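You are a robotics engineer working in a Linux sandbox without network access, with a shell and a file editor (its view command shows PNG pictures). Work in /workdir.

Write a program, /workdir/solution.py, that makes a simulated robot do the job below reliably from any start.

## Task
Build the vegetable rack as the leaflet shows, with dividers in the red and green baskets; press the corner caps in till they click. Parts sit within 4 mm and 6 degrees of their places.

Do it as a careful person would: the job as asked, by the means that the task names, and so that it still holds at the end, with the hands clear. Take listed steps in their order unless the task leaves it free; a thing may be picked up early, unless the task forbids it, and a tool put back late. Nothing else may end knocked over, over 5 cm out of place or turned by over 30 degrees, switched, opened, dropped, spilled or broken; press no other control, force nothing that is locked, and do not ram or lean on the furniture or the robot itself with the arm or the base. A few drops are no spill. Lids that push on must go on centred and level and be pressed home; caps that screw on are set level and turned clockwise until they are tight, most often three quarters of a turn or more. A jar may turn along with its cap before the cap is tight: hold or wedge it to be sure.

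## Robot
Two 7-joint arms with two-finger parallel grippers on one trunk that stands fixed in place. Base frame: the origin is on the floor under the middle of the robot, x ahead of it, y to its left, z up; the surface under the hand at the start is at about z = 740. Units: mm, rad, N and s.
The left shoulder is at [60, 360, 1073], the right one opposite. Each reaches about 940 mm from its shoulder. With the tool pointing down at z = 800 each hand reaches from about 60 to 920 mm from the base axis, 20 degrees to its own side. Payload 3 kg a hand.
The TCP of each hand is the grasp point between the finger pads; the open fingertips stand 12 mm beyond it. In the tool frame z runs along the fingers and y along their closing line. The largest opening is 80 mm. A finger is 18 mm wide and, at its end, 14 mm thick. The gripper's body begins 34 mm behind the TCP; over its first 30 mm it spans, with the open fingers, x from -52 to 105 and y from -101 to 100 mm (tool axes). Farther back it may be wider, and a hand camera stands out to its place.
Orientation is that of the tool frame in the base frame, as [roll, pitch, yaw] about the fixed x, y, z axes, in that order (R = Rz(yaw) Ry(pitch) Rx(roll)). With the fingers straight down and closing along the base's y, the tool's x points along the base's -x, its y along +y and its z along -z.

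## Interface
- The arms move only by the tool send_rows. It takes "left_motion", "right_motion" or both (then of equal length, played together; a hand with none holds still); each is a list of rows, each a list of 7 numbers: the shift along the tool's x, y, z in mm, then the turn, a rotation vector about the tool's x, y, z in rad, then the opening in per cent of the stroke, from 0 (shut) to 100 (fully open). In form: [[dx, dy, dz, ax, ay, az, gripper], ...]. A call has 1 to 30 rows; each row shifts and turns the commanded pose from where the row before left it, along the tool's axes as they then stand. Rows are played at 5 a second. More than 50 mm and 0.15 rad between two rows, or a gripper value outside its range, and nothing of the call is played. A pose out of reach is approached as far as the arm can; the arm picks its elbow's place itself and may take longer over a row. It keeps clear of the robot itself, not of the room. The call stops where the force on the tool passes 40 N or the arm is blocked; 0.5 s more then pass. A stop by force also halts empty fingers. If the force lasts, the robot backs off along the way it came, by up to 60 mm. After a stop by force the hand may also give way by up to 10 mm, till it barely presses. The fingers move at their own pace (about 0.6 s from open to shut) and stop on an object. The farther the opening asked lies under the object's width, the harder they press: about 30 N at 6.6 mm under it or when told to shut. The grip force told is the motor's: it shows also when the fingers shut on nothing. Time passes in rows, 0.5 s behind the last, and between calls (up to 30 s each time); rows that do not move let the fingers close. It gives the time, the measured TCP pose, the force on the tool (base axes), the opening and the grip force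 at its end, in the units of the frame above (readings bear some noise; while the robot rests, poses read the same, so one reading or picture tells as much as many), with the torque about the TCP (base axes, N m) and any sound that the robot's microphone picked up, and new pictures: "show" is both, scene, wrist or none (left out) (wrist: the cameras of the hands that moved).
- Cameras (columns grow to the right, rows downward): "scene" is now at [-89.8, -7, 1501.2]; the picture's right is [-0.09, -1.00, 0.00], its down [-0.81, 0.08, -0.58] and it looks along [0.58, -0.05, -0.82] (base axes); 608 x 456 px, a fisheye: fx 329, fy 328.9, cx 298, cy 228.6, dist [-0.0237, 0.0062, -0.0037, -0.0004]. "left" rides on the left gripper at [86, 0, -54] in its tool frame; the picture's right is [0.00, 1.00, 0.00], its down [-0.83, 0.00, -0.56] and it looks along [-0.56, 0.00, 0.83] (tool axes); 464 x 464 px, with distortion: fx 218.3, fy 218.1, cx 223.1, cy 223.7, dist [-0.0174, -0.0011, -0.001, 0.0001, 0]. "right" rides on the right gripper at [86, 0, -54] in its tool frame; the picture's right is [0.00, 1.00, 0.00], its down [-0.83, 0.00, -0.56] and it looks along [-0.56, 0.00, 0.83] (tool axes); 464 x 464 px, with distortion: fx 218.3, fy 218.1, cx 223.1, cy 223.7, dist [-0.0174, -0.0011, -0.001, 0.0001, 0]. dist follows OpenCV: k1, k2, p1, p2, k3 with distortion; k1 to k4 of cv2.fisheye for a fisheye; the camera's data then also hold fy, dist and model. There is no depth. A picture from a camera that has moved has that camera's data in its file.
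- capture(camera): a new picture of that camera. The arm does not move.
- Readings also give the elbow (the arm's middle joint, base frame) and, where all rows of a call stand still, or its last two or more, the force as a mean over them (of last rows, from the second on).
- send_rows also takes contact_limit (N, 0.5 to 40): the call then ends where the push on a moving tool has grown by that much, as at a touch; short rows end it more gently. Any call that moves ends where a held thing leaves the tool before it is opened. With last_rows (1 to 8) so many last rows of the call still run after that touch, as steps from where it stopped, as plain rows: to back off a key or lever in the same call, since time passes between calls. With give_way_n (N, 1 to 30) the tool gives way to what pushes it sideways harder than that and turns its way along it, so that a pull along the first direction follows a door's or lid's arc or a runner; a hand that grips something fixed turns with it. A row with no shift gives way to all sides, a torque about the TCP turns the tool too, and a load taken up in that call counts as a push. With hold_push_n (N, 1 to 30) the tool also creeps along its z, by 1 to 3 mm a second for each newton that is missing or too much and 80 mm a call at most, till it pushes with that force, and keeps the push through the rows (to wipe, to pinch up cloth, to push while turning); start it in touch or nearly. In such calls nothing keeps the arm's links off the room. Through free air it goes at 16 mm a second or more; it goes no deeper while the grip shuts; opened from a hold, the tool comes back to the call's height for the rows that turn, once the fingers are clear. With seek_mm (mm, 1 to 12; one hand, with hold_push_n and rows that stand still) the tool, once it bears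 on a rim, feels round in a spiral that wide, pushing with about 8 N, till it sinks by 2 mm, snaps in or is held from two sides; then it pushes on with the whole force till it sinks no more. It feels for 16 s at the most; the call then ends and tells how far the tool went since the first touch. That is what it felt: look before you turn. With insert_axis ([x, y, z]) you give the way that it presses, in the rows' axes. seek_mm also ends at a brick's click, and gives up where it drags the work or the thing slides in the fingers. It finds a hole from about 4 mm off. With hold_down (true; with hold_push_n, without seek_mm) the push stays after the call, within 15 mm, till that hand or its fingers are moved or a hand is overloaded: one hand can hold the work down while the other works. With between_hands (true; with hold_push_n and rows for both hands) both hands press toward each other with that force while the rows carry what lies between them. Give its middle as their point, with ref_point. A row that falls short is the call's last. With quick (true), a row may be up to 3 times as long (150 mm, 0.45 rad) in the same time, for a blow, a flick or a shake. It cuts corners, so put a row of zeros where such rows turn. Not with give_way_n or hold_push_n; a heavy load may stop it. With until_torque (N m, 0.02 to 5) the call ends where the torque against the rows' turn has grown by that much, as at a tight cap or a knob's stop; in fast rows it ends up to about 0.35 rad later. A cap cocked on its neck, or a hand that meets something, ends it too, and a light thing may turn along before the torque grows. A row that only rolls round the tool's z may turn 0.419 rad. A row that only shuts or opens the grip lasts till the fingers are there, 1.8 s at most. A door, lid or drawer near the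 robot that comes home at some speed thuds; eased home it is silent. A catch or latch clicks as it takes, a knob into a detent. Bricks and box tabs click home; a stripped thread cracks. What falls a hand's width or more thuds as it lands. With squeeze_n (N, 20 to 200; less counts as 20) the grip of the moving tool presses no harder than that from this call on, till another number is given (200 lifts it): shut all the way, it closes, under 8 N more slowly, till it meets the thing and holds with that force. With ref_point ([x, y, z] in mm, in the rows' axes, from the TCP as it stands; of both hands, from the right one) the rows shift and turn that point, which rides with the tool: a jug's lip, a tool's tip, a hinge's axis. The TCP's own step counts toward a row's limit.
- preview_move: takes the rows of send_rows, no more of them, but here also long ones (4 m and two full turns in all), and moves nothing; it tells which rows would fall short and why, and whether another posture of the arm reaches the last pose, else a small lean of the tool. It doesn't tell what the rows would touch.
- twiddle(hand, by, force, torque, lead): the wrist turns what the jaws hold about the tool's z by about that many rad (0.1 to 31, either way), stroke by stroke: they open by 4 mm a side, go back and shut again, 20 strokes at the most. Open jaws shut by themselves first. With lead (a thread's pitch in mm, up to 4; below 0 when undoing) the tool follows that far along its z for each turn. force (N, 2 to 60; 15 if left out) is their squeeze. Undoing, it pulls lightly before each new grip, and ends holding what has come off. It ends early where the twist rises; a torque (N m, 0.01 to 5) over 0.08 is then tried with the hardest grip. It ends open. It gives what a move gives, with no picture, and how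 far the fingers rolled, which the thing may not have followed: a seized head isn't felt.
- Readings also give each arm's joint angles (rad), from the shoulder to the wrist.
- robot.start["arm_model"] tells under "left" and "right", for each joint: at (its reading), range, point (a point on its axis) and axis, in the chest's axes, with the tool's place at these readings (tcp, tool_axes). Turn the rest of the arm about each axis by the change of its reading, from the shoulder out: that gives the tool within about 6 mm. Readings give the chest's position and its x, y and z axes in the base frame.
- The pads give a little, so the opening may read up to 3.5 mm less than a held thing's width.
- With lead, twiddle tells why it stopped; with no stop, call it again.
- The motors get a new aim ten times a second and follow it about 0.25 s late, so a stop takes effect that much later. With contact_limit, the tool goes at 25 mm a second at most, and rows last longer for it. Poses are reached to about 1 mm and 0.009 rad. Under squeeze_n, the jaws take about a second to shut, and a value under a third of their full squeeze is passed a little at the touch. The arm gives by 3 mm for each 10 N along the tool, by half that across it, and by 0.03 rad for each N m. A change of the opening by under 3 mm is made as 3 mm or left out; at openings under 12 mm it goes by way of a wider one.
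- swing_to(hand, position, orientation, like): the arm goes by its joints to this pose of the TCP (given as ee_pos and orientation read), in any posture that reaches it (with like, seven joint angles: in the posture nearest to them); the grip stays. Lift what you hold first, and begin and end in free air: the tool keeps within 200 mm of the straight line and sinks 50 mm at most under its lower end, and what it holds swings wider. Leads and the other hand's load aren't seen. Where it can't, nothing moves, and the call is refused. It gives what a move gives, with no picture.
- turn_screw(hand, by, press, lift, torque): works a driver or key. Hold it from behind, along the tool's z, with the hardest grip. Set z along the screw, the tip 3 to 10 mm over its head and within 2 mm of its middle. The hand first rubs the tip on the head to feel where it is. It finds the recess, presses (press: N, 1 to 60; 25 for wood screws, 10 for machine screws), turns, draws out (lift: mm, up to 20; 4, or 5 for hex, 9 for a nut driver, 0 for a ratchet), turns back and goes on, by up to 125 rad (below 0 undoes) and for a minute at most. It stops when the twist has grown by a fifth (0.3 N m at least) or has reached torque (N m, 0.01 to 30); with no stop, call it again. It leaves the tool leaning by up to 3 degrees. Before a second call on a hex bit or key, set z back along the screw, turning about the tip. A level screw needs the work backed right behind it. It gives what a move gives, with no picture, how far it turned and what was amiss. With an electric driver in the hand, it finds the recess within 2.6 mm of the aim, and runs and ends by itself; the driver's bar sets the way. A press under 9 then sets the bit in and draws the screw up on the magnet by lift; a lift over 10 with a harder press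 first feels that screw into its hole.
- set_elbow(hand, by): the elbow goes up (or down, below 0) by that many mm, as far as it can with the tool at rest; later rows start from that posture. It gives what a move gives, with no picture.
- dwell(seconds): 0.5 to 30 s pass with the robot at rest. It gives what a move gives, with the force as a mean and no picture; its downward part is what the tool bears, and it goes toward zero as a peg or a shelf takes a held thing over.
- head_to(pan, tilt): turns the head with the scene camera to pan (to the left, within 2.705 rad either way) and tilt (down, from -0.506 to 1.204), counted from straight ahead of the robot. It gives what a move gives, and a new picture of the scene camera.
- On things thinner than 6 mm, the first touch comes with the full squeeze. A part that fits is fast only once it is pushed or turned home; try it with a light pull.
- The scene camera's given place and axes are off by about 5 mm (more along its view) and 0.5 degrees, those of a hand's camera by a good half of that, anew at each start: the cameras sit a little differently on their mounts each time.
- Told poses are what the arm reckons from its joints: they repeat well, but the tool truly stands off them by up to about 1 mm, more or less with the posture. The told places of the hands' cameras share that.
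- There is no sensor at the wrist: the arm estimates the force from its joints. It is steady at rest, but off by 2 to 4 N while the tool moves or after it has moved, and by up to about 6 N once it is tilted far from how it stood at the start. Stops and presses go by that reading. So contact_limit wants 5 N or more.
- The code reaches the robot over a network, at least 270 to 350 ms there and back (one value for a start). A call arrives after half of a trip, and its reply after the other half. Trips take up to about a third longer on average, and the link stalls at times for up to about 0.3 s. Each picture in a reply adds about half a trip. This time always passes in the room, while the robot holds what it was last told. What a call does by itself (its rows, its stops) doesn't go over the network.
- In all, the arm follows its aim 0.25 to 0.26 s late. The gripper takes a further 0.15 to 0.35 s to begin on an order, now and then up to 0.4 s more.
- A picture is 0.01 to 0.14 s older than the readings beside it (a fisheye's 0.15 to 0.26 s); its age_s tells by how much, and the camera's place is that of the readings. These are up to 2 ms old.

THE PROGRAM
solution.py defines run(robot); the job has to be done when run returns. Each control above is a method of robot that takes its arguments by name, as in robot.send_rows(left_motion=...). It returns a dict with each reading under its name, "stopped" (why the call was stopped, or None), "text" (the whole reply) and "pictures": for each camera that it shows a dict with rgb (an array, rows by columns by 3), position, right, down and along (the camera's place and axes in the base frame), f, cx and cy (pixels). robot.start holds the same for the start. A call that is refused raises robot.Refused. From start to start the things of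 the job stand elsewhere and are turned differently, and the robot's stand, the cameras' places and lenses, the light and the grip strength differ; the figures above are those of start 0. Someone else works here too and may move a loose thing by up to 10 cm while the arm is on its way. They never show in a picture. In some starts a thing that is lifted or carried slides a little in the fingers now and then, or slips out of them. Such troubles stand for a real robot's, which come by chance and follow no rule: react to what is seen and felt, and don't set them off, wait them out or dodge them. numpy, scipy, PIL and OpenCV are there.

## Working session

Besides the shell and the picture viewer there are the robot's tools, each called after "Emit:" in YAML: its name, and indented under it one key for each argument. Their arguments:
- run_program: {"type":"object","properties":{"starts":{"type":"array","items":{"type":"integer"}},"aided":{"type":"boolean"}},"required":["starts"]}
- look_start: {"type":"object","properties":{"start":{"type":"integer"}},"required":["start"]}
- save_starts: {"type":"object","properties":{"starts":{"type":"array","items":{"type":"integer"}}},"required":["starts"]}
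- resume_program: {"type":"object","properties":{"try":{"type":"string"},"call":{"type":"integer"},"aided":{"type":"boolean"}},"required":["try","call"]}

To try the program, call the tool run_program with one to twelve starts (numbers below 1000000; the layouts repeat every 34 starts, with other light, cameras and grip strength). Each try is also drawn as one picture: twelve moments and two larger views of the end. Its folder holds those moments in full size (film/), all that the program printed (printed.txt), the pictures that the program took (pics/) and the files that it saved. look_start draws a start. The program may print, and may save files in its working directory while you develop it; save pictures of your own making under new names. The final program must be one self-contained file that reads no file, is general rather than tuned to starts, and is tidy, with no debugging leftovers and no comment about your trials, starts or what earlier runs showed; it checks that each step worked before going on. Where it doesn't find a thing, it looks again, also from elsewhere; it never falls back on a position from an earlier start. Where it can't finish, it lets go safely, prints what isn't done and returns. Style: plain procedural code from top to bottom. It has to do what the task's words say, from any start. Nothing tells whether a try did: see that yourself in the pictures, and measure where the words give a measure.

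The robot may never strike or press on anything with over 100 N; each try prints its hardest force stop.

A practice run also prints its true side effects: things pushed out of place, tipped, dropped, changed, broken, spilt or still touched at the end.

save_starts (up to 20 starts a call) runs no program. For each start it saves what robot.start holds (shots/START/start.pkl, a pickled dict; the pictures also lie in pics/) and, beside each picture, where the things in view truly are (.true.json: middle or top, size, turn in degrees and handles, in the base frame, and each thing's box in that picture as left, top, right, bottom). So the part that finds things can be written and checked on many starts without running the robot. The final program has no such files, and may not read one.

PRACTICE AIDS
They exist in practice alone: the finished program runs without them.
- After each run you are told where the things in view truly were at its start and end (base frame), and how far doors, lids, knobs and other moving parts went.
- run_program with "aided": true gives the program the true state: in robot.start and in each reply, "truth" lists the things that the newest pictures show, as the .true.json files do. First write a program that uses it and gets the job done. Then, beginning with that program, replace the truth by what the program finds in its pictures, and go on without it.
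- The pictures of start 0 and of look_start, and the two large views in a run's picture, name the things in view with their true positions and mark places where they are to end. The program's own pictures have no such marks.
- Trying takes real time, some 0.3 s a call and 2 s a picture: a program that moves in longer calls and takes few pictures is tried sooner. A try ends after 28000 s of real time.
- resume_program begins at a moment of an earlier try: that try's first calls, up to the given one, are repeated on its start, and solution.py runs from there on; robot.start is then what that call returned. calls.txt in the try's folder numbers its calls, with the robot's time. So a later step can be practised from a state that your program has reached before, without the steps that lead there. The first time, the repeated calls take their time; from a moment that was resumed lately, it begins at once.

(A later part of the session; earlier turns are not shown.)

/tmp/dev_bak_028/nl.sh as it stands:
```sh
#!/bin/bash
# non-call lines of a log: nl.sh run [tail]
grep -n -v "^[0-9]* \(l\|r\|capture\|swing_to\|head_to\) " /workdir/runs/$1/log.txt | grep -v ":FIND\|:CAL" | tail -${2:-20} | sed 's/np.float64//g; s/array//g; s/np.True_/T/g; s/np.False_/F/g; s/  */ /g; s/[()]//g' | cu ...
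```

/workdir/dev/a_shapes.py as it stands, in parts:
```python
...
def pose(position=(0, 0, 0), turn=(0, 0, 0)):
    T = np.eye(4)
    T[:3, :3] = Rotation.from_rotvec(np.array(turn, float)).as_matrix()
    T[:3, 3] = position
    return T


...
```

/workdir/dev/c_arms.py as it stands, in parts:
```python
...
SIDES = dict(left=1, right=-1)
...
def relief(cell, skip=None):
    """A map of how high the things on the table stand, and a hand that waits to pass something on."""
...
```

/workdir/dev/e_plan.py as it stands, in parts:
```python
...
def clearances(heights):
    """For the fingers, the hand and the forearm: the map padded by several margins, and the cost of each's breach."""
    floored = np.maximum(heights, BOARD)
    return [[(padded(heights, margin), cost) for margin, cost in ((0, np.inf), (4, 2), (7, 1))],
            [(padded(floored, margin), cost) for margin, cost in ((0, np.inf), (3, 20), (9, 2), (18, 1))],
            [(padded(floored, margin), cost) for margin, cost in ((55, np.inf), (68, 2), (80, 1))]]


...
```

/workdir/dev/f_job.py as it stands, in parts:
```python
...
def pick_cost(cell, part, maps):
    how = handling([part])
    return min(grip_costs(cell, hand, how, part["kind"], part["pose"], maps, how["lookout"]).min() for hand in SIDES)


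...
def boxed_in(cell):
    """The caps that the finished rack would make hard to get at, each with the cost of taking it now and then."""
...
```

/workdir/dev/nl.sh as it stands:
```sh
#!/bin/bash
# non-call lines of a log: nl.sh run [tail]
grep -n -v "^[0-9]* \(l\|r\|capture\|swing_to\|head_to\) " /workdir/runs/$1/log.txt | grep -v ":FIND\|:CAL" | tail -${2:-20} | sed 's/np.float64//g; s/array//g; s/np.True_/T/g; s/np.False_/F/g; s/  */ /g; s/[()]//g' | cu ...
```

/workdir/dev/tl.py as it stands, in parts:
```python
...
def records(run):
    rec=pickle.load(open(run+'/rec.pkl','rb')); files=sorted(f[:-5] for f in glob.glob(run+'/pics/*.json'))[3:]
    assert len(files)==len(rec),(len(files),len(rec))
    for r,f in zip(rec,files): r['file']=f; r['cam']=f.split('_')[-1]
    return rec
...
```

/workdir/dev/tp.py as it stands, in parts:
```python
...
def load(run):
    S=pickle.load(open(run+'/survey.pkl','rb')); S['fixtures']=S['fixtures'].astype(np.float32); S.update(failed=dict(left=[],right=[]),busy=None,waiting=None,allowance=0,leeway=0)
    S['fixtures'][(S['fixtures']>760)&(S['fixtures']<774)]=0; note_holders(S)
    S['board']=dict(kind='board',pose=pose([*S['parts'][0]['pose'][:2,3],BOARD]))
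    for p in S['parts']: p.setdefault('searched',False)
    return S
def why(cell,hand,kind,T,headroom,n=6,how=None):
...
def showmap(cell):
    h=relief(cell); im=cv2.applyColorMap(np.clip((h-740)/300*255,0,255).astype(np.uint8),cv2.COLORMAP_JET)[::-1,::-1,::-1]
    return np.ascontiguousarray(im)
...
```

```bash
cd /workdir/dev; ./nl.sh 042_start355 400 200 | head -70; cat tp.py; cat t17.py
```

```text
64:NOTE search cap [768.75 121.24 752. ] [0.68, [770.07, 121.1 , 762.49], -0.99, T, 0.59, [770.4 , 121.23, 761.69], -1.0, T, 0.59, [772.58, 121.36, 752.35], 0.93, T]
71:NOTE search cap [770.07 121.1 762.49] [0.55, [769.76, 121.1 , 761.42], -0.98, T, 0.54, [769.91, 121.11, 761.24], -0.98, T, 0.54, [771.87, 119.5 , 751.51], 0.95, T]
78:NOTE search cap [689.33 260.36 752. ] [0.71, [772.29, 118.51, 756.75], 0.13, T, 0.7, [772.9 , 118.83, 756.51], 0.22, T, 0.69, [772.96, 117.7 , 755.7 ], 0.24, T]
85:NOTE search cap [772.29 118.51 756.75] [0.56, [770.7 , 120.41, 759.72], -0.97, T, 0.54, [769.31, 121.36, 762.07], -0.98, T, 0.54, [768.57, 122.47, 762.61], -0.96, T]
93:NOTE search cap [689.33 -29.64 752. ] [0.68, [769.04, 120.74, 752.11], 1.0, T, 0.61, [773.16, 124.72, 756.16], 0.15, T, 0.54, [768.68, 119.64, 761.82], -0.93, T]
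101:NOTE search cap [769.04 120.74 752.11] [0.5, [773.31, 119.25, 751.44], 0.88, T, 0.49, [772.85, 119.27, 751.22], 0.9, T, 0.49, [773.27, 119.19, 751.62], 0.87, T]
108:NOTE search cap [479.33 260.36 752. ] [0.3, [532.61, 360.56, 896.47], 0.62, F, 0.25, [522.41, 347.86, 901.62], 0.07, F, 0.24, [532.38, 358.92, 897.33], 0.53, F]
116:NOTE search cap [479.33 -29.64 752. ] [0.38, [570.99, -95.75, 773.08], -0.84, T, 0.35, [566.87, -98.04, 772.15], -0.91, T, 0.27, [567.72, -99.62, 773.03], -0.86, T]
123:NOTE search cap [ 689.33 -319.64 752. ] [0.44, [ 637.28, -243.44, 762.79], 0.47, T, 0.42, [ 617.4 , -276.91, 776.64], 0.0, T, 0.27, [ 637.85, -166.33, 772.64], -0.98, F]
130:NOTE search cap [ 479.33 -319.64 752. ] [0.38, [ 622.1 , -356.6 , 763.03], 0.47, T, 0.29, [ 378.64, -401.1 , 776.47], 0.0, F, 0.23, [ 365.81, -432.36, 775.12], -0.94, F]
131:NOTE found cap 0.6 [772.29 118.51 756.75] 0.13 | err [ 1.15 -1.53 3.95] tilt 82/0
132:PLAN divider right 4.4 [499.66 -54.78 780.16] [669.29 -65.94 792. ] [ 0.6 0. -0. 0.45 0. -0. ] [0. 0. 7.]
135:PRE divider 0.94 [-0.15 -0.47 -0.41] | err [-0.49 -0.25 -0.24] tilt 0/0
140:HELD divider 0.98 [-0.16 -1.14 -0.02] [-0. -0. 0.] | err [-0.35 -0.54 -0.08] tilt 0/0
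141:RACK red 0.94 [ 0.26 -0.44 0.09] 0.0 
144:DOWN divider False True -0.2
149:HOME divider 0.97 [-0.5 0.53 -0.55] [-0. 0. -0.] | err [-0.94 -0.85 -0.55] tilt 0/0
150:PLAN divider right 5.0 [499.62 -5.36 780.18] [669.63 6.22 792. ] [ 0.68 -0. -0. 0.54 0. -0. ] [0. 0. 7.]
153:PRE divider 0.86 [ 0.24 0.19 -0.58] | err [-0.13 -0.17 -0.4 ] tilt 0/0
158:HELD divider 0.94 [ 0.62 -0.82 0.33] [-0. -0.01 -0. ] | err [-0.21 -0.42 0.17] tilt 0/0
159:RACK red 0.94 [-0.32 0.12 -0.55] -0.001 
162:DOWN divider False True -0.0
167:HOME divider 0.98 [ 0.27 0.39 -0.42] [-0. -0. 0.] | err [-0.4 -0.27 -0.43] tilt 0/0
168:PLAN post right 0.9 [535.37 119.86 800.32] [ 611.11 -132.87 840. ] [-0.52 -0. -0. -0.39 0. -0. ] [ 0. 0. 19.]
171:PRE post 0.82 [-0.85 -0.07 -0.02] | err [-0.48 -0.21 0.31] tilt 0/0
176:HELD post 0.86 [-0.76 -0.32 -0.45] [ 0.01 -0. -0. ] | err [-0.72 -0.31 -0.34] tilt 1/1
177:RACK red 0.88 [ 0.08 -0.06 -0.2 ] 0.001 
180:DOWN post False True 0.2
184:HOME post 0.89 [-0.13 -0.04 -0.26] [-0. 0. 0.] | err [-0.88 0.06 -0.26] tilt 0/0
185:PLAN post right 5.0 [535.61 184.5 800.21] [ 727.25 -133.08 840. ] [-0.46 -0. 0. -0.46 0. -0. ] [ 0. 0. 19.]
188:PRE post 0.84 [-1.36 0.41 -0.04] | err [-0.75 -0.09 0.17] tilt 0/0
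193:HELD post 0.78 [ 0.13 -0.84 0.09] [ 0. 0. -0.] | err [-0.2 -0.44 0.01] tilt 0/1
194:RACK red 0.9 [0.07 0.26 0.01] 0.0 
197:DOWN post False True -0.5
201:HOME post 0.87 [-0.21 -0.02 -0.01] [-0. -0. 0.] | err [-0.84 -0.71 -0.01] tilt 0/0
202:PLAN post left 13.4 [464.86 119.95 800.2 ] [611.49 73.28 840. ] [-0.51 -0. 0. -0.31 0. 0. ] [ 0. 0. 19.]
206:PRE post 0.82 [-0.1 0.88 0.05] | err [-0.24 0.82 0.25] tilt 0/0
211:HELD post 0.87 [ 0.64 -0.43 1.4 ] [0. 0. 0.] | err [-0.64 0.23 0.2 ] tilt 0/0
212:RACK red 0.79 [ 0.31 -0. 0.07] -0.001 
215:DOWN post False True -0.3
219:HOME post 0.81 [0.68 0.43 0.74] [0. 0. 0.] | err [-0.57 0.91 0.73] tilt 0/0
220:PLAN post left 19.5 [465.48 184.6 800.37] [727.89 73.15 840. ] [-0.38 0. -0. -1.69 0. 0. ] [ 0. 0. 19.]
223:PRE post 0.82 [-1.13 1.47 0.07] | err [-0.64 1.07 0.44] tilt 0/0
228:HELD post 0.75 [-0.18 -0.18 -0.13] [ 0. -0. -0.] | err [1.42 1.45 1.53] tilt 0/1
229:RACK red 0.87 [ 1. 0.19 -0.13] -0.002 
232:DOWN post False True 1.0
236:HOME post 0.82 [0.4 0.37 0.83] [-0. 0. -0.] | err [1.6 0.9 0.82] tilt 0/0
237:PLAN yellow left 3.5 [670.19 244.71 803. ] [670.74 -29.58 920. ] [-1.37 0. -0. -0.95 0. 0. ] [ 0. 66.2 -24. ]
240:PRE yellow 0.78 [-0.09 0.2 -0.41] | err [ 0.13 -0.07 0.58] tilt 0/0
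245:HELD yellow 0.95 [-1.75 0.01 1.37] [ 0. -0. 0.] | err [ 0.33 -0.65 -0.34] tilt 0/0
248:DOWN yellow False True 0.1
252:HOME yellow 0.85 [-0.79 0.2 -0.06] [ 0. 0. -0.] | err [ 0.51 -0.41 -0.07] tilt 0/0
253:PLAN post right 5.1 [ 534.57 -179.73 799.93] [ 612.34 -132.36 950. ] [-0.42 -0. -0. -0.39 0. -0. ] [ 0. 0. 19.]
257:PRE post 0.89 [-0.07 -0.28 -0.12] | err [-0.51 -0.01 -0.19] tilt 0/0
262:HELD post 0.75 [ 0.44 -0.15 0.51] [-0. 0. 0.] | err [-1.07 0.03 0.09] tilt 0/0
263:RACK yellow 0.92 [-1.14 -0.65 -0.13] 0.0 | err [-0.42 -0.21 -0.13] tilt 0/0
266:DOWN post False True -0.1
270:HOME post 0.87 [-0.16 0.19 0.04] [-0. 0. 0.] | err [-0.92 -0.84 0.03] tilt 0/0
271:PLAN post right 5.0 [ 534.33 -244.98 799.97] [ 727.23 -133.43 950. ] [-0.29 -0. 0. -0.45 0. -0. ] [ 0. 0. 19.]
274:PRE post 0.85 [ 0.03 -0.5 -0.02] | err [-0.65 -0.48 -0.05] tilt 0/0
279:HELD post 0.82 [-0.42 0.31 -0.31] [-0. -0. -0.] | err [-1.95 -0.81 0.71] tilt 0/0
280:RACK yellow 0.93 [0.05 0.55 0.08] -0.001 | err [-0.37 0.35 0.07] tilt 0/0
283:DOWN post False True 0.3
287:HOME post 0.87 [ 0.17 -0.4 0.94] [-0. 0. -0.] | err [-1.56 -1.28 0.94] tilt 0/0
288:PLAN post right 5.8 [ 464.38 -179.88 800.02] [612.09 73.58 950. ] [-0.37 0. 0. -0.38 0. -0. ] [ 0. 0. 19.]
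291:PRE post 0.87 [-0.1 -0.55 -0.02] | err [-0.72 -0.43 -0.01] tilt 0/0
296:HELD post 0.88 [0.38 0.98 0.65] [-0. -0. -0.] | err [-1.24 -0.73 1.05] tilt 0/0
297:RACK yellow 0.94 [ 0.06 -0.03 -0.49] 0.003 | err [-0.32 0.29 -0.5 ] tilt 0/0
300:DOWN post False True 0.4
304:HOME post 0.87 [ 0.62 -0.25 -0.15] [-0. 0. 0.] | err [-0.49 -0.71 -0.15] tilt 0/0
from tl import *
for f in ('c_arms.py','d_survey.py','e_plan.py','f_job.py'): exec(open('/workdir/dev/'+f).read())
log=lambda *a: None
def load(run):
    S=pickle.load(open(run+'/survey.pkl','rb')); S['fixtures']=S['fixtures'].astype(np.float32); S.update(failed=dict(left=[],right=[]),busy=None,waiting=None,allowance=0,leeway=0)
    S['fixtures'][(S['fixtures']>760)&(S['fixtures']<774)]=0; note_holders(S)
    S['board']=dict(kind='board',pose=pose([*S['parts'][0]['pose'][:2,3],BOARD]))
    for p in S['parts']: p.setdefault('searched',False)
    return S
def why(cell,hand,kind,T,headroom,n=6,how=None):
    how=how or HANDLING[kind]; maps=clearances(relief(cell))
    poses=np.array([T@t@g for t in how['turns'] for g,_ in how['grips']])
    _,b,_,roll,*lean=about_shoulder(hand,poses).T; tilt=np.hypot(*lean)
    st=np.maximum(*[abs(stretch(hand,shifted(poses,r*Z))-468) for r in(0,headroom)])
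    ok=(tilt<1.6)&(abs(roll+.8)<2.7)&(abs(poses[:,2,1])<how['slant'])
    f=carried(poses,finger_cloud(how['opening']))
    V=np.column_stack([st-244,underside(kind,T)+1-f[...,2].min(1),rise_needed(maps[0][0][0],f),rise_needed(maps[1][0][0],carried(poses,HAND_CLOUD)),rise_needed(maps[2][0][0],forearm_points(hand,poses))])
    order=np.argsort(np.maximum(V,0).sum(1)+1000*~ok+tilt)
    for i in order[:n]: print(hand,ok[i],'turn',i//len(how['grips']),'grip',i%len(how['grips']),'roll %.2f'%roll[i],'lean',np.array(lean)[:,i],'strain/floor/fing/hand/arm',V[i].round(1))
def showmap(cell):
    h=relief(cell); im=cv2.applyColorMap(np.clip((h-740)/300*255,0,255).astype(np.uint8),cv2.COLORMAP_JET)[::-1,::-1,::-1]
    return np.ascontiguousarray(im)
def events(run,tag,kind):
    """(log line, record) of each tagged look"""
    R={r['n']:r for r in records(run)}; n=None; out=[]
    for l in open(run+'/log.txt'):
        w=l.split()
        if w and w[0].isdigit() and w[1]=='capture': n=int(w[0])
        if w[:2]==[tag,kind]: out.append((l.strip(),R[n]))
    return out
from tp import *
import sys,tp
def transfer(cell,parts,seats,liking=no_liking):
    if not(parts and seats): return False
    k=parts[0]['kind']; how=HANDLING[k]; p=best_plan(cell,parts,seats,liking,how); h=p['hand']; cell['busy']=h
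    if not np.isfinite(p['cost']): print(' INF',k,end=''); return False
    A,B=tool_poses(p); a=about_shoulder(h,np.array([A,B]))
    st=stretch(h,np.array(carrying_way(cell,p,A,B))).max()
    c=p['cost']-liking(p['part'],p['seat'])
    print(f" {k[0]}{h[0]}{c:.0f}"+(f"z{abs(p['grip'][2,3]):.0f}" if k!='cap' and abs(p['grip'][2,3])!=dict(post=19,divider=7).get(k,24) else '')+(f"/{np.hypot(*a[0,4:]):.2f}" if np.hypot(*a[0,4:])>.2 else '')+(f"!{st:.0f}" if st>700 else ''),end='')
    p['part']['pose']=seat_pose(p['seat'])@p['turn'];p['part']['fitted']=p['seat']['filled']=p['seat']['base']['kind'] is not None
    return True
tp.transfer=transfer
for run in sys.argv[1:]:
    cell=load(run); print(run[-8:],end='')
    for kind,carrier in STEPS: print(' |',end=''); do_step(cell,kind,carrier)
    print()
```

```bash
cd /workdir/dev; ls ../runs/042_start355 ../runs/042_start355/pics | head -40; cat > t71.py <<'E'
from tp import *
import tp
cell=load('../runs/042_start355')
for p in cell['parts']:
    if p['kind']=='cap': print(p['pose'][:3,3],p['pose'][2,2])
from PIL import Image
Image.fromarray(showmap(cell)).save('/workdir/v/a.png')
cap=[p for p in cell['parts'] if p['kind']=='cap' and p['searched']][0]
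print('boxed',[(c['pose'][:3,3],a,b) for c,a,b in boxed_in(cell)])
print(pick_cost(cell,cap,clearances(cell['fixtures'])),pick_cost(cell,cap,clearances(relief(cell))))
cap['pose']=pose([770,121,752])
print('boxed',[(c['pose'][:3,3],a,b) for c,a,b in boxed_in(cell)])
print(pick_cost(cell,cap,clearances(cell['fixtures'])),pick_cost(cell,cap,clearances(relief(cell))))
for h in SIDES: why(cell,h,'cap',cap['pose'],35)
E
python3 t71.py; cat b_vision.py
```

```text
../runs/042_start355:
calls.txt
film
film.png
log.txt
pics
printed.txt
rec.pkl
solution.py
survey.pkl

../runs/042_start355/pics:
000_left.json
000_left.png
000_right.json
000_right.png
000_scene.json
000_scene.png
004_scene.json
004_scene.png
007_left.json
007_left.png
010_left.json
010_left.png
013_left.json
013_left.png
016_left.json
016_left.png
018_left.json
018_left.png
020_left.json
020_left.png
025_right.json
025_right.png
028_right.json
028_right.png
031_right.json
031_right.png
034_right.json
034_right.png
[421.97 155.36 763.97] 0.999999992428329
[ 461.45 -385.74  763.79] 0.9999999592923257
[ 456.28 -298.94  764.05] 0.999999990890516
[772.29 118.51 756.75] 0.13459935114767932
boxed [(array([772.29, 118.51, 756.75]), np.float64(inf), np.float64(inf))]
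24.321742231653605 inf
boxed [(array([770., 121., 752.]), np.float64(inf), np.float64(inf))]
4.760689518860326 inf
left True turn 21 grip 27 roll -0.46 lean [-0.2 -0.4] strain/floor/fing/hand/arm [-108.5  -13.  -754.    18.5  -50.8]
left True turn 21 grip 28 roll -0.46 lean [-0.27 -0.54] strain/floor/fing/hand/arm [-120.5  -13.  -754.    23.1  -30. ]
left True turn 10 grip 23 roll -3.34 lean [-0.15 -0.74] strain/floor/fing/hand/arm [-132.1  -13.  -754.    28.5  -61.3]
left True turn 22 grip 29 roll -0.20 lean [-0.15 -0.74] strain/floor/fing/hand/arm [-132.1  -13.  -754.    28.5  -61.3]
left True turn 22 grip 27 roll -0.20 lean [-0.09 -0.44] strain/floor/fing/hand/arm [-114.2  -13.    12.2   18.5  -10.9]
left True turn 22 grip 7 roll -0.20 lean [-0.09 -0.44] strain/floor/fing/hand/arm [-111.1  -13.    13.8   18.6  -11.1]
right True turn 0 grip 7 roll 0.60 lean [-0.25 -0.37] strain/floor/fing/hand/arm [   4.5  -13.  -754.    38.9   -1.6]
right True turn 3 grip 27 roll -0.19 lean [ 0.09 -0.44] strain/floor/fing/hand/arm [ -9.  -13.   43.1  11.5 -44.8]
right True turn 0 grip 27 roll 0.60 lean [-0.25 -0.37] strain/floor/fing/hand/arm [  1.9 -13.   18.6  38.9  -1.6]
right True turn 3 grip 28 roll -0.19 lean [ 0.11 -0.59] strain/floor/fing/hand/arm [-22.4 -13.   43.6  16.9 -13.7]
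right True turn 0 grip 8 roll 0.60 lean [-0.17 -0.25] strain/floor/fing/hand/arm [  20.9  -13.  -754.    40.2  -30.4]
right True turn 22 grip 27 roll 1.12 lean [-0.41 -0.19] strain/floor/fing/hand/arm [ 33.1 -13.   12.2  18.5 -10.6]
# ---------------------------------------------------------------- pictures

# For each kind: the step that counts as a clear outline, and weights on log red, green, blue and 1.
# The least of these sums sets the kind off from its surroundings.
CONTRAST = dict(red=(0.3, [(1, -1, 0, 0)]), yellow=(0.2, [(-1.4, 2, -0.6, 0)]), green=(0.25, [(-1, 1, 0, 0)]),
                divider=(0.4, [(-1, 0, 1, 0)]), wood=(0.3, [(1, 0, -1, 0)]),
                post=(0.22, [(-0.5, 0, 1, 0), (1, -0.5, 0, 0.1), (1, 0, -0.5, 0.2)]),
                cap=(0.26, [(-1, 0, 0.7, 0), (0.7, -1, 0, 0.15), (0.7, 0, -1, 0.3)]))


def make_view(picture, mount=np.eye(4), tool=None, width=0.0, top=RED_RIM):
    """A picture with its camera's pose, the pixels that the hand hides, and how high the rack stands."""
    camera = np.eye(4)
    axes = np.column_stack([picture["right"], picture["down"], picture["along"]])
    camera[:3, :3] = Rotation.from_matrix(axes).as_matrix()
    camera[:3, 3] = picture["position"]
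    rgb = picture["rgb"].astype(np.float32)
    if tool is not None:
        hand_grey = np.median(rgb[-35:-8, 100:-100], axis=(0, 1)) + 10
        rgb *= np.clip(hand_grey.mean() / hand_grey, 0.87, 1.15)
    view = dict(rgb=rgb, log=np.log(rgb + 10), glare=picture["rgb"][..., :2].min(-1) > 243,
                camera=camera @ mount, tool=tool, top=top, layers={},
                f=np.array([picture["f"], picture["fy"]]), centre=np.array([picture["cx"], picture["cy"]]),
                dist=np.array(picture["dist"], float), fisheye=picture["model"] == "fisheye")
    clear = np.zeros(rgb.shape[:2], np.uint8)
    clear[3:-3, 3:-3] = 1
    if tool is not None:
        for solid in finger_boxes(width):
            corners = project(view, apply(tool, grid(*solid.T)))
            cv2.fillConvexPoly(clear, cv2.convexHull(np.round(corners).astype(np.int32)), 0)
        clear[int(project(view, apply(tool, [17, 0, -34]))[1]):] = 0
    view["clear"] = cv2.erode(clear, np.ones((5, 5), np.uint8)).astype(np.float32)
    return view


def project(view, points):
    x, y, z = np.moveaxis(apply(inverse(view["camera"]), points), -1, 0)
    k = view["dist"]
    if view["fisheye"]:
        r = np.hypot(x, y) + 1e-9
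        angle = np.arctan2(r, z)
        scale = angle * np.polyval([k[3], k[2], k[1], k[0], 1], angle ** 2) / r
        u, v = x * scale, y * scale
    else:
        z = np.maximum(z, 0.4 * np.hypot(x, y) + 1e-6)
        x, y = x / z, y / z
        r2 = x * x + y * y
        scale = np.polyval([k[4], k[1], k[0], 1], r2)
        u = x * scale + 2 * k[2] * x * y + k[3] * (r2 + 2 * x * x)
        v = y * scale + 2 * k[3] * x * y + k[2] * (r2 + 2 * y * y)
    return np.stack([u, v], axis=-1) * view["f"] + view["centre"]


def sample(image, pixels):
    """The image's values at these pixels, zero outside it."""
    flat = pixels.reshape(-1, 2).astype(np.float32)
    padded = np.resize(flat, (len(flat) // 1000 + 1, 1000, 2))
    values = cv2.remap(image, padded, None, cv2.INTER_LINEAR)
    return values.reshape(-1, *image.shape[2:])[:len(flat)].reshape(pixels.shape[:-1] + image.shape[2:])


def layers(view, kind):
    """For one kind: its contrast channel, the pixels that have its colour, and those that may be its body."""
    if kind not in view["layers"]:
        smooth = cv2.GaussianBlur(view["rgb"], (0, 0), 0.7)
        hue, sat, value = np.moveaxis(cv2.cvtColor(smooth / 255, cv2.COLOR_RGB2HSV), -1, 0)
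        wood = (hue > 16) & (hue < 42) & (sat > 0.2) & (value > 0.15)
        wood_hue, wood_value = (np.median(hue[wood]), np.median(value[wood])) if wood.sum() > 500 else (30, 0.5)
        red, green, blue = np.moveaxis(np.log(smooth + 10), -1, 0)
        grey = (abs(green - (red + blue) / 2) < 0.13) & (abs(red - blue) < 0.28)
        mask = dict(red=((hue < 13) | (hue > 340)) & (sat > 0.3),
                    yellow=(hue > wood_hue + 7) & (hue < 75) & (sat > 0.3) | view["glare"],
                    green=(hue > 85) & (hue < 160) & (sat > 0.27),
                    divider=(hue > 195) & (hue < 255) & (sat > 0.2),
                    post=grey & (value > 0.6 * wood_value), wood=wood,
                    cap=grey & (value < 1.1 * wood_value) | (value < 0.45 * wood_value) & (sat < 0.6))[kind]
        step, weights = CONTRAST[kind]
        channel = cv2.transform(view["log"], np.float32(weights) / step).reshape(*mask.shape, -1).min(-1)
        body = mask = mask.astype(np.float32)
        if kind in BASKETS:
            body = cv2.morphologyEx(mask, cv2.MORPH_CLOSE, np.ones((7, 7)))
        elif kind in ("post", "cap"):
            far, near = (view["f"][0] / max(view["camera"][2, 3] - level, 90) for level in (RED_RIM, view["top"]))
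            blurred = cv2.GaussianBlur(channel, (0, 0), 1.6 * far)
            body = mask * (cv2.morphologyEx(blurred, cv2.MORPH_TOPHAT, np.ones((int(40 * near),) * 2)) > 0.55)
        view["layers"] = {kind: (channel, mask, body)}
    return view["layers"][kind]


# ---------------------------------------------------------------- matching shapes to pictures

def contours(view, kind, poses, chosen):
    """Of the chosen edge samples, those that show at each pose: pose number, sample, point, normal."""
    shape = SHAPES[kind]
    points, first, second = shape["points"][chosen], shape["first"][chosen], shape["second"][chosen]
    eyes = np.einsum("kji,kj->ki", poses[:, :3, :3], view["camera"][:3, 3] - poses[:, :3, 3])
    a = (points * first).sum(1) - eyes @ first.T
    b = (points * second).sum(1) - eyes @ second.T
    k, i = np.nonzero(a * b < 0)
    normals = unit(first[i] * abs(b[k, i])[:, None] + second[i] * abs(a[k, i])[:, None])
    turns, origins = poses[k, :3, :3], poses[k, :3, 3]
    points, normals = np.einsum("kij,kj->ki", turns, points[i]) + origins, np.einsum("kij,kj->ki", turns, normals)
    bare = (kind not in HOLDERS) | (origins[:, 2] < HOLDER_TOP) | (points[:, 2] > HOLDER_TOP)
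    return k[bare], chosen[i[bare]], points[bare], normals[bare]


def hidden(view, points, kind, T, grow, behind=0.0):
    """Which points a part at T hides from the camera; with behind, also those that it stands behind."""
    local = inverse(T)
    start = apply(local, points)[:, None]
    way = apply(local, view["camera"][:3, 3]) - start + 1e-9
    boxes = SHAPES[kind]["boxes"]
    a, b = (boxes[:, 0] - grow - start) / way, (boxes[:, 1] + grow - start) / way
    enter, leave = np.minimum(a, b).max(-1), np.maximum(a, b).min(-1)
    return ((enter < leave) & (leave > -behind) & (enter < 1)).any(1)


def unhidden(view, points, others):
    """Which points lie in the picture and are hidden neither by the hand nor by the other parts."""
    shown = sample(view["clear"], project(view, points)) > 0.99
    if len(others) and shown.any():
        eye = view["camera"][:3, 3]
        middles = np.array([other["pose"][:3, 3] for other in others]) - eye
        radii = np.array([SHAPES[other["kind"]]["radius"] for other in others]) + 3
        close = (middles ** 2).sum(1)[:, None] - (middles @ unit(points - eye).T) ** 2 < radii[:, None] ** 2
        for n in np.flatnonzero((close & shown).any(1)):
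            test = close[n] & shown
            shown[test] = ~hidden(view, points[test], others[n]["kind"], others[n]["pose"], 3.0)
    return shown


def colour_step(view, kind, inner, outer):
    """How much each pair of pixels looks like the inside and the outside of this kind of part."""
    channel, mask, _ = layers(view, kind)
    step = np.clip(sample(channel, inner) - sample(channel, outer), -0.5, 1)
    return np.minimum(step, step * sample(mask, inner))


def any_step(view, kind, inner, outer):
    return np.tanh(np.linalg.norm(sample(view["log"], inner) - sample(view["log"], outer), axis=-1) / 0.3)


def shape_scores(views, kind, poses, evidence, slack, others=(), stride=1):
    """For each pose, the share of its edges that the views bear out to within slack (mm)."""
    chosen = np.flatnonzero(SHAPES[kind]["outline"] | (evidence is any_step))[::stride]
    total, seen, drawn = np.zeros((3, len(poses)))
    for view, first in itertools.product(views, range(0, len(poses), 400)):
        k, _, points, normals = contours(view, kind, poses[first:first + 400], chosen)
        inner, outer = project(view, points - slack * normals), project(view, points + slack * normals)
        shown = unhidden(view, points, others) & (sample(view["clear"], outer) > 0.5)
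        total += np.bincount(k + first, shown * evidence(view, kind, inner, outer), len(poses))
        seen += np.bincount(k + first, shown, len(poses))
        drawn += np.bincount(k + first, None, len(poses))
    return total / np.maximum(seen, drawn / len(views) * min(0.45 * len(views) - 0.15, 1.2) + 1)


def edge_offsets(view, kind, T, window, others):
    """The shape's visible edge samples, how many pixels off the picture's edges lie, and their clarity."""
    shape = SHAPES[kind]
    _, i, points, normals = contours(view, kind, T[None], np.arange(len(shape["points"])))
    shown = unhidden(view, points, others) & ~hidden(view, points + 0.3 * normals, kind, T, 0.0)
    shown &= ~(shape["outline"][i] & hidden(view, points + normals, kind, T, 0.0, 1.0))
    i, points, normals = i[shown], points[shown], normals[shown]
    gain = np.minimum(view["f"][0] / np.linalg.norm(points - view["camera"][:3, 3], axis=1), 1.5)
    steps = span(window + 0.75, 0.25)
    pixels = project(view, points[:, None] + normals[:, None] * (steps / gain[:, None])[..., None])
    colour, channel = sample(view["rgb"], pixels), sample(layers(view, kind)[0], pixels)
    strength = np.linalg.norm(colour[:, 6:] - colour[:, :-6], axis=2) / (colour.mean((1, 2))[:, None] + 40)
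    reversed_outline = shape["outline"][i, None] & (channel[:, 6:] - channel[:, :-6] > 0.1)
    strength[reversed_outline] *= 0.3
    steps = steps[3:-3]
    peak = np.zeros_like(strength)
    peak[:, 1:-1] = strength[:, 1:-1] * (strength[:, 1:-1] >= np.maximum(strength[:, 2:], strength[:, :-2]))
    best = (peak * np.exp(-0.5 * (steps / window) ** 2)).argmax(1)
    near = np.maximum(strength - 0.7 * peak[np.arange(len(best)), best][:, None], 0) \
        * (abs(steps - steps[best][:, None]) <= 1)
    offsets = (near * steps).sum(1) / (near.sum(1) + 1e-9)
    clarity = np.clip(peak[np.arange(len(best)), best] / 0.08 - 0.6, 0, 1)
    return points, normals * gain[:, None], gain * shape["outline"][i], offsets, clarity


def varied(T, moves, axes):
    """T shifted along and turned about the given axes by each of the moves."""
    poses = np.tile(T, (len(moves), 1, 1))
    poses[:, :3, :3] = Rotation.from_rotvec(moves[:, 3:] @ axes.T).as_matrix() @ T[:3, :3]
    poses[:, :3, 3] += moves[:, :3] @ axes.T
    return poses


def refine(views, kind, T, freedom, others, axes):
    """Fit the pose to the pictures' edges. Returns it and the share of edge samples that agree.

    A seventh unknown lets the whole outline swell a little, as blur and glare make it do.
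    """
    stiffness, gone = np.append(freedom, 0.3) ** -2.0, np.zeros(7)
    for window in (3, 2.5, 2, 1.5, 1.5):
        points, normals, swell, offsets, clarity = (
            np.concatenate(column) for column in zip(*[edge_offsets(v, kind, T, window, others) for v in views]))
        rows = np.column_stack([normals @ axes, np.cross(points - T[:3, 3], normals) @ axes, swell])
        step = np.zeros(7)
        for scale in (window, window / 2, window / 3):
            weights = clarity / (1 + ((offsets - rows @ step) / scale) ** 2) ** 2 / (0.5 + window / 2) ** 2
            step = np.linalg.solve((rows.T * weights) @ rows + np.diag(stiffness),
                                   (rows.T * weights) @ offsets - gone * stiffness)
        T = varied(T, step[None, :6], axes)[0]
        gone[:6] += step[:6]
    return T, (clarity * np.exp(-((offsets - rows @ step) / 1.2) ** 2)).sum() / max(len(offsets), 40)


def fit(views, kind, guess, freedom, others=(), axes=np.eye(3)):
    """The best pose near the guess, and its quality. Freedom: how far off it may be along and about the axes."""
    freedom = np.array(freedom, float)
    lever = np.repeat([1, SHAPES[kind]["radius"]], 3)
    cloud = apply(guess, SHAPES[kind]["cloud"][::5])
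    views = sorted(views, key=lambda view: -unhidden(view, cloud, others).sum())[:4]

    def merit(result):
        move = np.array([result[0][:3, 3] - guess[:3, 3], turn_of(result[0] @ inverse(guess))]) @ axes
        return result[1] - 0.03 * np.log1p(np.sum((4 * move.ravel() / freedom) ** 2))

    best = refine(views, kind, guess, freedom / 4, others, axes)
    for evidence, step, slack in ((colour_step, 2.5, 2.0), (any_step, 1.5, 1.0)):
        moves = grid(*[span(reach, step) if reach > 2.5 else [0] for reach in freedom * lever])
        poses = varied(best[0], moves / lever, axes)
        stride = 3 if len(poses) > 3000 or kind in BASKETS else 1
        scores = shape_scores(views, kind, poses, evidence, slack, others, stride)
        for _ in range(min(4, len(poses))):
            top = scores.argmax()
            best = max(best, refine(views, kind, poses[top], freedom / 4, others, axes), key=merit)
            scores[abs(moves - moves[top]).max(1) < 3] = -1
    return best


def calibrate(views, fits):
    """From one basket's apparent pose in several views: the camera's true mount, and the basket's pose."""
    corners = grid((-100, 100), (-60, 60), (-BASKET_HEIGHT, 0))
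    level = pose([*fits[0][:2, 3], RED_RIM], heading(fits[0]) * Z)
    doubt = np.array([3, 3, 3, 0.006, 0.006, 0.006, 10, 10, 0.1, 0.0003, 0.0003, 0.1])

    def misfit(change):
        mount, basket = pose(*change[:6].reshape(2, 3)), level @ pose(*change[6:].reshape(2, 3))
        errors = [project(dict(view, camera=view["camera"] @ mount), apply(basket, corners))
                  - project(view, apply(T, corners)) for view, T in zip(views, fits)]
        return np.append(errors, change / doubt)

    change = least_squares(misfit, np.zeros(12), x_scale=doubt).x
    return pose(*change[:6].reshape(2, 3)), level @ pose(*change[6:].reshape(2, 3))


# ---------------------------------------------------------------- finding parts

def turned_round(T, period, step):
    return [pose(turn=yaw * Z) @ T for yaw in np.arange(0, period - 1e-6, step)]


SPINS = turned_round(np.eye(4), 2 * np.pi, np.pi / 12)
HALF_TURNS = turned_round(np.eye(4), 2 * np.pi, np.pi)

# The ways in which each kind can rest on a level surface, and points well inside its body.
RESTS = dict.fromkeys(BASKETS, [turned_round(pose(BASKET_HEIGHT * Z), np.pi, np.pi / 60)])
RESTS["red"] = [turned_round(pose((RED_RIM - BOARD) * Z), np.pi, np.pi / 60)]
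RESTS["post"] = [[pose(48 * Z)], turned_round(pose(11 * Z, np.pi / 2 * Y), np.pi, np.pi / 30)]
RESTS["divider"] = [turned_round(pose(28 * Z), np.pi, np.pi / 60),
                    turned_round(pose(2 * Z, np.pi / 2 * X), np.pi, np.pi / 60)]
RESTS["cap"] = [[pose(12 * Z)], turned_round(pose(11 * Z, 1.08 * Y), 2 * np.pi, np.pi / 8),
                turned_round(pose(12.5 * Z, np.pi / 2 * Y), 2 * np.pi, np.pi / 8), [pose(15 * Z, np.pi * Y)]]
PROBES = dict.fromkeys(BASKETS, grid((-90, 90), (-45, 45), [-25]))
PROBES.update(post=grid([0], [0], (-20, 36)), divider=grid((-50, 50), [0], [15]), cap=grid([0], [0], [9]))


def quality_of(match):
    return match[1]


def on_colour(views, kind, points):
    """Which points have the kind's colour in a good share of the views that take them in, and not just in one."""
    votes, seen = np.zeros((2, len(points)))
    for view in views:
        pixels = project(view, points)
        shown = sample(view["clear"], pixels) > 0.99
        seen += shown
        votes += shown * (sample(layers(view, kind)[2], pixels) > 0.5)
    return votes >= np.maximum(0.4 * seen, min(len(views), 2))


def detect(views, kind, area, levels, others, count):
    """The best matches for this kind resting in the area (x0, x1, y0, y1), as (pose, quality)."""
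    step = 5.0 if kind in BASKETS else 3.0
    spots = grid(np.arange(*area[:2], step), np.arange(*area[2:], step), levels)
    poses = [np.empty((0, 4, 4))]
    for rests in RESTS[kind]:
        coloured = spots[on_colour(views, kind, spots + rests[0][:3, 3])]
        for rest in rests:
            kept = coloured
            for probe in apply(rest, PROBES[kind]):
                kept = kept[on_colour(views, kind, kept + probe)]
            poses.append(varied(rest, np.hstack([kept, 0 * kept]), np.eye(3)))
    poses = np.concatenate(poses)
    scores = shape_scores(views, kind, poses, colour_step, 0.7 * step, others, 3)
    found = []
    while len(poses) and scores.max() > 0.2 and len(found) < count + 2:
        near = np.linalg.norm(poses[:, :3, 3] - poses[scores.argmax(), :3, 3], axis=1) < 24
        ranked = np.flatnonzero(near)[np.argsort(-scores[near])]
        rivals = ranked[np.sort(np.unique(poses[ranked, 2, 2:].round(1), axis=0, return_index=True)[1])[:3]]
        choices = [settle(views, kind, poses[n], step, others) for n in rivals if scores[n] > 0.7 * scores.max()]
        if kind in BASKETS:
            T, quality = polish(views, kind, poses[rivals[0]], others)
            choices.append((T, quality - 0.05))
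        found.append(max(choices, key=quality_of))
        scores[near] = 0
    return sorted(found, key=quality_of, reverse=True)[:count]


def rated(views, kind, T, agreement, others):
    """The pose with a quality that counts both its edges and its colour."""
    weights = (0.62, 0.3) if kind in BASKETS else (0.5, 0.5)
    return T, np.dot(weights, [agreement, shape_scores(views, kind, T[None], colour_step, 2.0, others)[0]])


def settle(views, kind, guess, reach, others):
    """Fit a part that may have shifted and turned on a level surface."""
    spins = kind in ("post", "cap") and abs(guess[2, 2]) > 0.99
    turn = 1e-3 if spins else min(reach, 6) / SHAPES[kind]["radius"]
    return rated(views, kind, *fit(views, kind, guess, [reach, reach, 1.5, 0.01, 0.01, turn], others), others)


def polish(views, kind, T, others):
    """Fit all six freedoms from a rough guess, in ever finer steps."""
    lever = np.repeat([1, SHAPES[kind]["radius"] / 1.5], 3)
    chance = np.random.default_rng(0)
    for slack in (5, 4, 4, 3, 3, 2, 2):
        moves = chance.normal(size=(250, 6)) * np.linspace(0, slack, 250)[:, None]
        poses = varied(T, moves / lever, np.eye(3))
        T = poses[shape_scores(views, kind, poses, colour_step, slack, others, 3).argmax()]
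    for _ in range(2):
        T, agreement = refine(views, kind, T, 2 / lever, others, np.eye(3))
    return rated(views, kind, T, agreement, others)


def blanked(view, parts):
    """The view with these parts blanked out."""
    clear = view["clear"].copy()
    for part in parts:
        pixels = project(view, apply(part["pose"], SHAPES[part["kind"]]["cloud"]))
        outline = cv2.convexHull(np.round(pixels).astype(np.int32))
        cv2.fillConvexPoly(clear, outline, 0)
        cv2.polylines(clear, [outline], True, 0, 4)
    return dict(view, clear=clear)


def detect_tumbled(views, kind, area, top, others, guesses):
    """The best matches for this kind lying any way up in the area, no higher than top, or near the guesses."""
    spots = grid(np.arange(*area[:2], 5.0), np.arange(*area[2:], 5.0), np.arange(TABLE, top, 5.0))
    spots = spots[on_colour(views, kind, spots)]
    if len(spots):
        chance, count = np.random.default_rng(0), 300000
        spots, turns = chance.choice(spots, count), Rotation.from_quat(chance.normal(size=(count, 4)))
        kept = np.arange(count)
        for probe in PROBES[kind]:
            kept = kept[on_colour(views, kind, spots[kept] + turns.apply(probe)[kept])]
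        poses = varied(np.eye(4), np.hstack([spots, turns.as_rotvec()])[kept], np.eye(3))
        corners = np.vstack([grid(*solid.T) for solid in SHAPES[kind]["boxes"][:3]])
        poses = poses[poses[:, 2, 3] + (poses[:, 2, :3] @ corners.T).min(1) > TABLE - 5][:15000]
        scores = shape_scores(views, kind, poses, colour_step, 5.0, others, 3)
        guesses = [*guesses, *poses[np.argsort(-scores)[:10]]]
    matches = []
    for T, quality in (polish(views, kind, guess, others) for guess in guesses):
        in_sight = max(unhidden(view, apply(T, SHAPES[kind]["cloud"]), others).mean() for view in views)
        matches.append((T, quality - 0.05 - max(0.7 - in_sight, 0)))
    return matches
```

View /workdir/v/a.png

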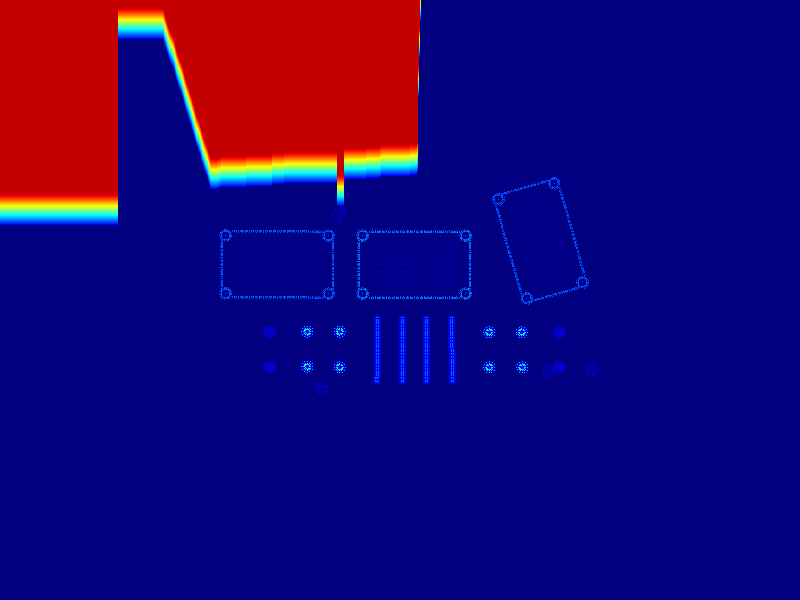

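```bash
cd /workdir/dev; cat > t72.py <<'E'
from tp import *
from PIL import Image
run=sys.argv[1]
R=records(run)
r=[r for r in R if r.get('pictures') and 'scene' in r['pictures']] if 0 else None
im=Image.open(run+'/pics/004_scene.png'); print(im.size)
im.crop((100,60,420,260)).resize((1280,800),Image.LANCZOS).save('/workdir/v/a.png')
E
sed -i '1i import sys' t72.py; python3 t72.py ../runs/042_start355; cat tl.py
```

```text
(608, 456)
import os; os.environ["OMP_NUM_THREADS"]=os.environ["OPENBLAS_NUM_THREADS"]="1"
import json,glob,pickle,os,time
from PIL import Image
for f in ('a_shapes.py','b_vision.py'): exec(open('/workdir/dev/'+f).read())
np.set_printoptions(precision=2,suppress=True,linewidth=170)
def loadpic(path):
    c=json.load(open(path+'.json')); c['rgb']=np.array(Image.open(path+'.png').convert('RGB')); return c
def toolpose(r,h):
    T=np.eye(4);T[:3,:3]=Rotation.from_euler('xyz',r[h+'_orientation']).as_matrix();T[:3,3]=r[h+'_ee_pos'];return T
def records(run):
    rec=pickle.load(open(run+'/rec.pkl','rb')); files=sorted(f[:-5] for f in glob.glob(run+'/pics/*.json'))[3:]
    assert len(files)==len(rec),(len(files),len(rec))
    for r,f in zip(rec,files): r['file']=f; r['cam']=f.split('_')[-1]
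    return rec
def recview(r,mount=np.eye(4)):
    h=r['cam']; p=loadpic(r['file'])
    return make_view(p) if h=='scene' else make_view(p,mount,toolpose(r,h),r[h+'_gripper_width'])
def truth(i):
    T={}
    for c in ['scene','left','right']:
        for t in json.load(open(f'/workdir/shots/{i%34}/pics/000_{c}.true.json'))['things']: T[(t['name'],tuple(t['centre']))]=t
    T=list(T.values()); d=np.mean([t['centre'] for t in T if 'divider' in t['name']],0)
    T.append(dict(name='red rack basket',centre=[d[0]+170,d[1],785],yaw=-90,tilt=0)); return T
def kindof(t):
    n=t['name']; return 'divider' if 'divider' in n else 'post' if 'post' in n else 'cap' if 'cap' in n else n.split()[0]
def truepose(t):
    k=kindof(t); c=np.array(t['centre'],float); y=np.radians(t['yaw'])
    if k in BASKETS: return pose(c+[0,0,25],[0,0,y])
    if k=='divider': return pose(c,[0,0,y+np.pi/2])
    if k=='cap': return pose(c-[0,0,1.5])
    return pose(c)
def draw(view,items,s=2,win=1.5):
    im=cv2.resize((view['rgb'].clip(0,255)*(0.6+0.4*view['clear'][...,None])).astype(np.uint8),None,fx=s,fy=s,interpolation=cv2.INTER_CUBIC)
    for kind,T in items:
        P,n,_,o,c=edge_offsets(view,kind,T,win,())
        for uv,oo,cc in zip(project(view,P),o,c):
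            cv2.circle(im,tuple(np.round((uv+.5)*s-.5).astype(int)),1,(0,255,255) if abs(oo)<.9 and cc>.5 else (255,0,255),-1)
    return im
def sheet(ims,cols,out='/workdir/v/a.png'):
    h=max(i.shape[0] for i in ims);w=max(i.shape[1] for i in ims);W=np.zeros((h*((len(ims)+cols-1)//cols),w*cols,3),np.uint8)
    for k,i in enumerate(ims):W[(k//cols)*h:(k//cols)*h+i.shape[0],(k%cols)*w:(k%cols)*w+i.shape[1]]=i
    Image.fromarray(W).save(out)
def alltruth(R,n=11):
    T={}
    for r in R[:n]:
        for t in r['truth'] or []: T[(t['name'],tuple(t['centre']))]=t
    return list(T.values())
```

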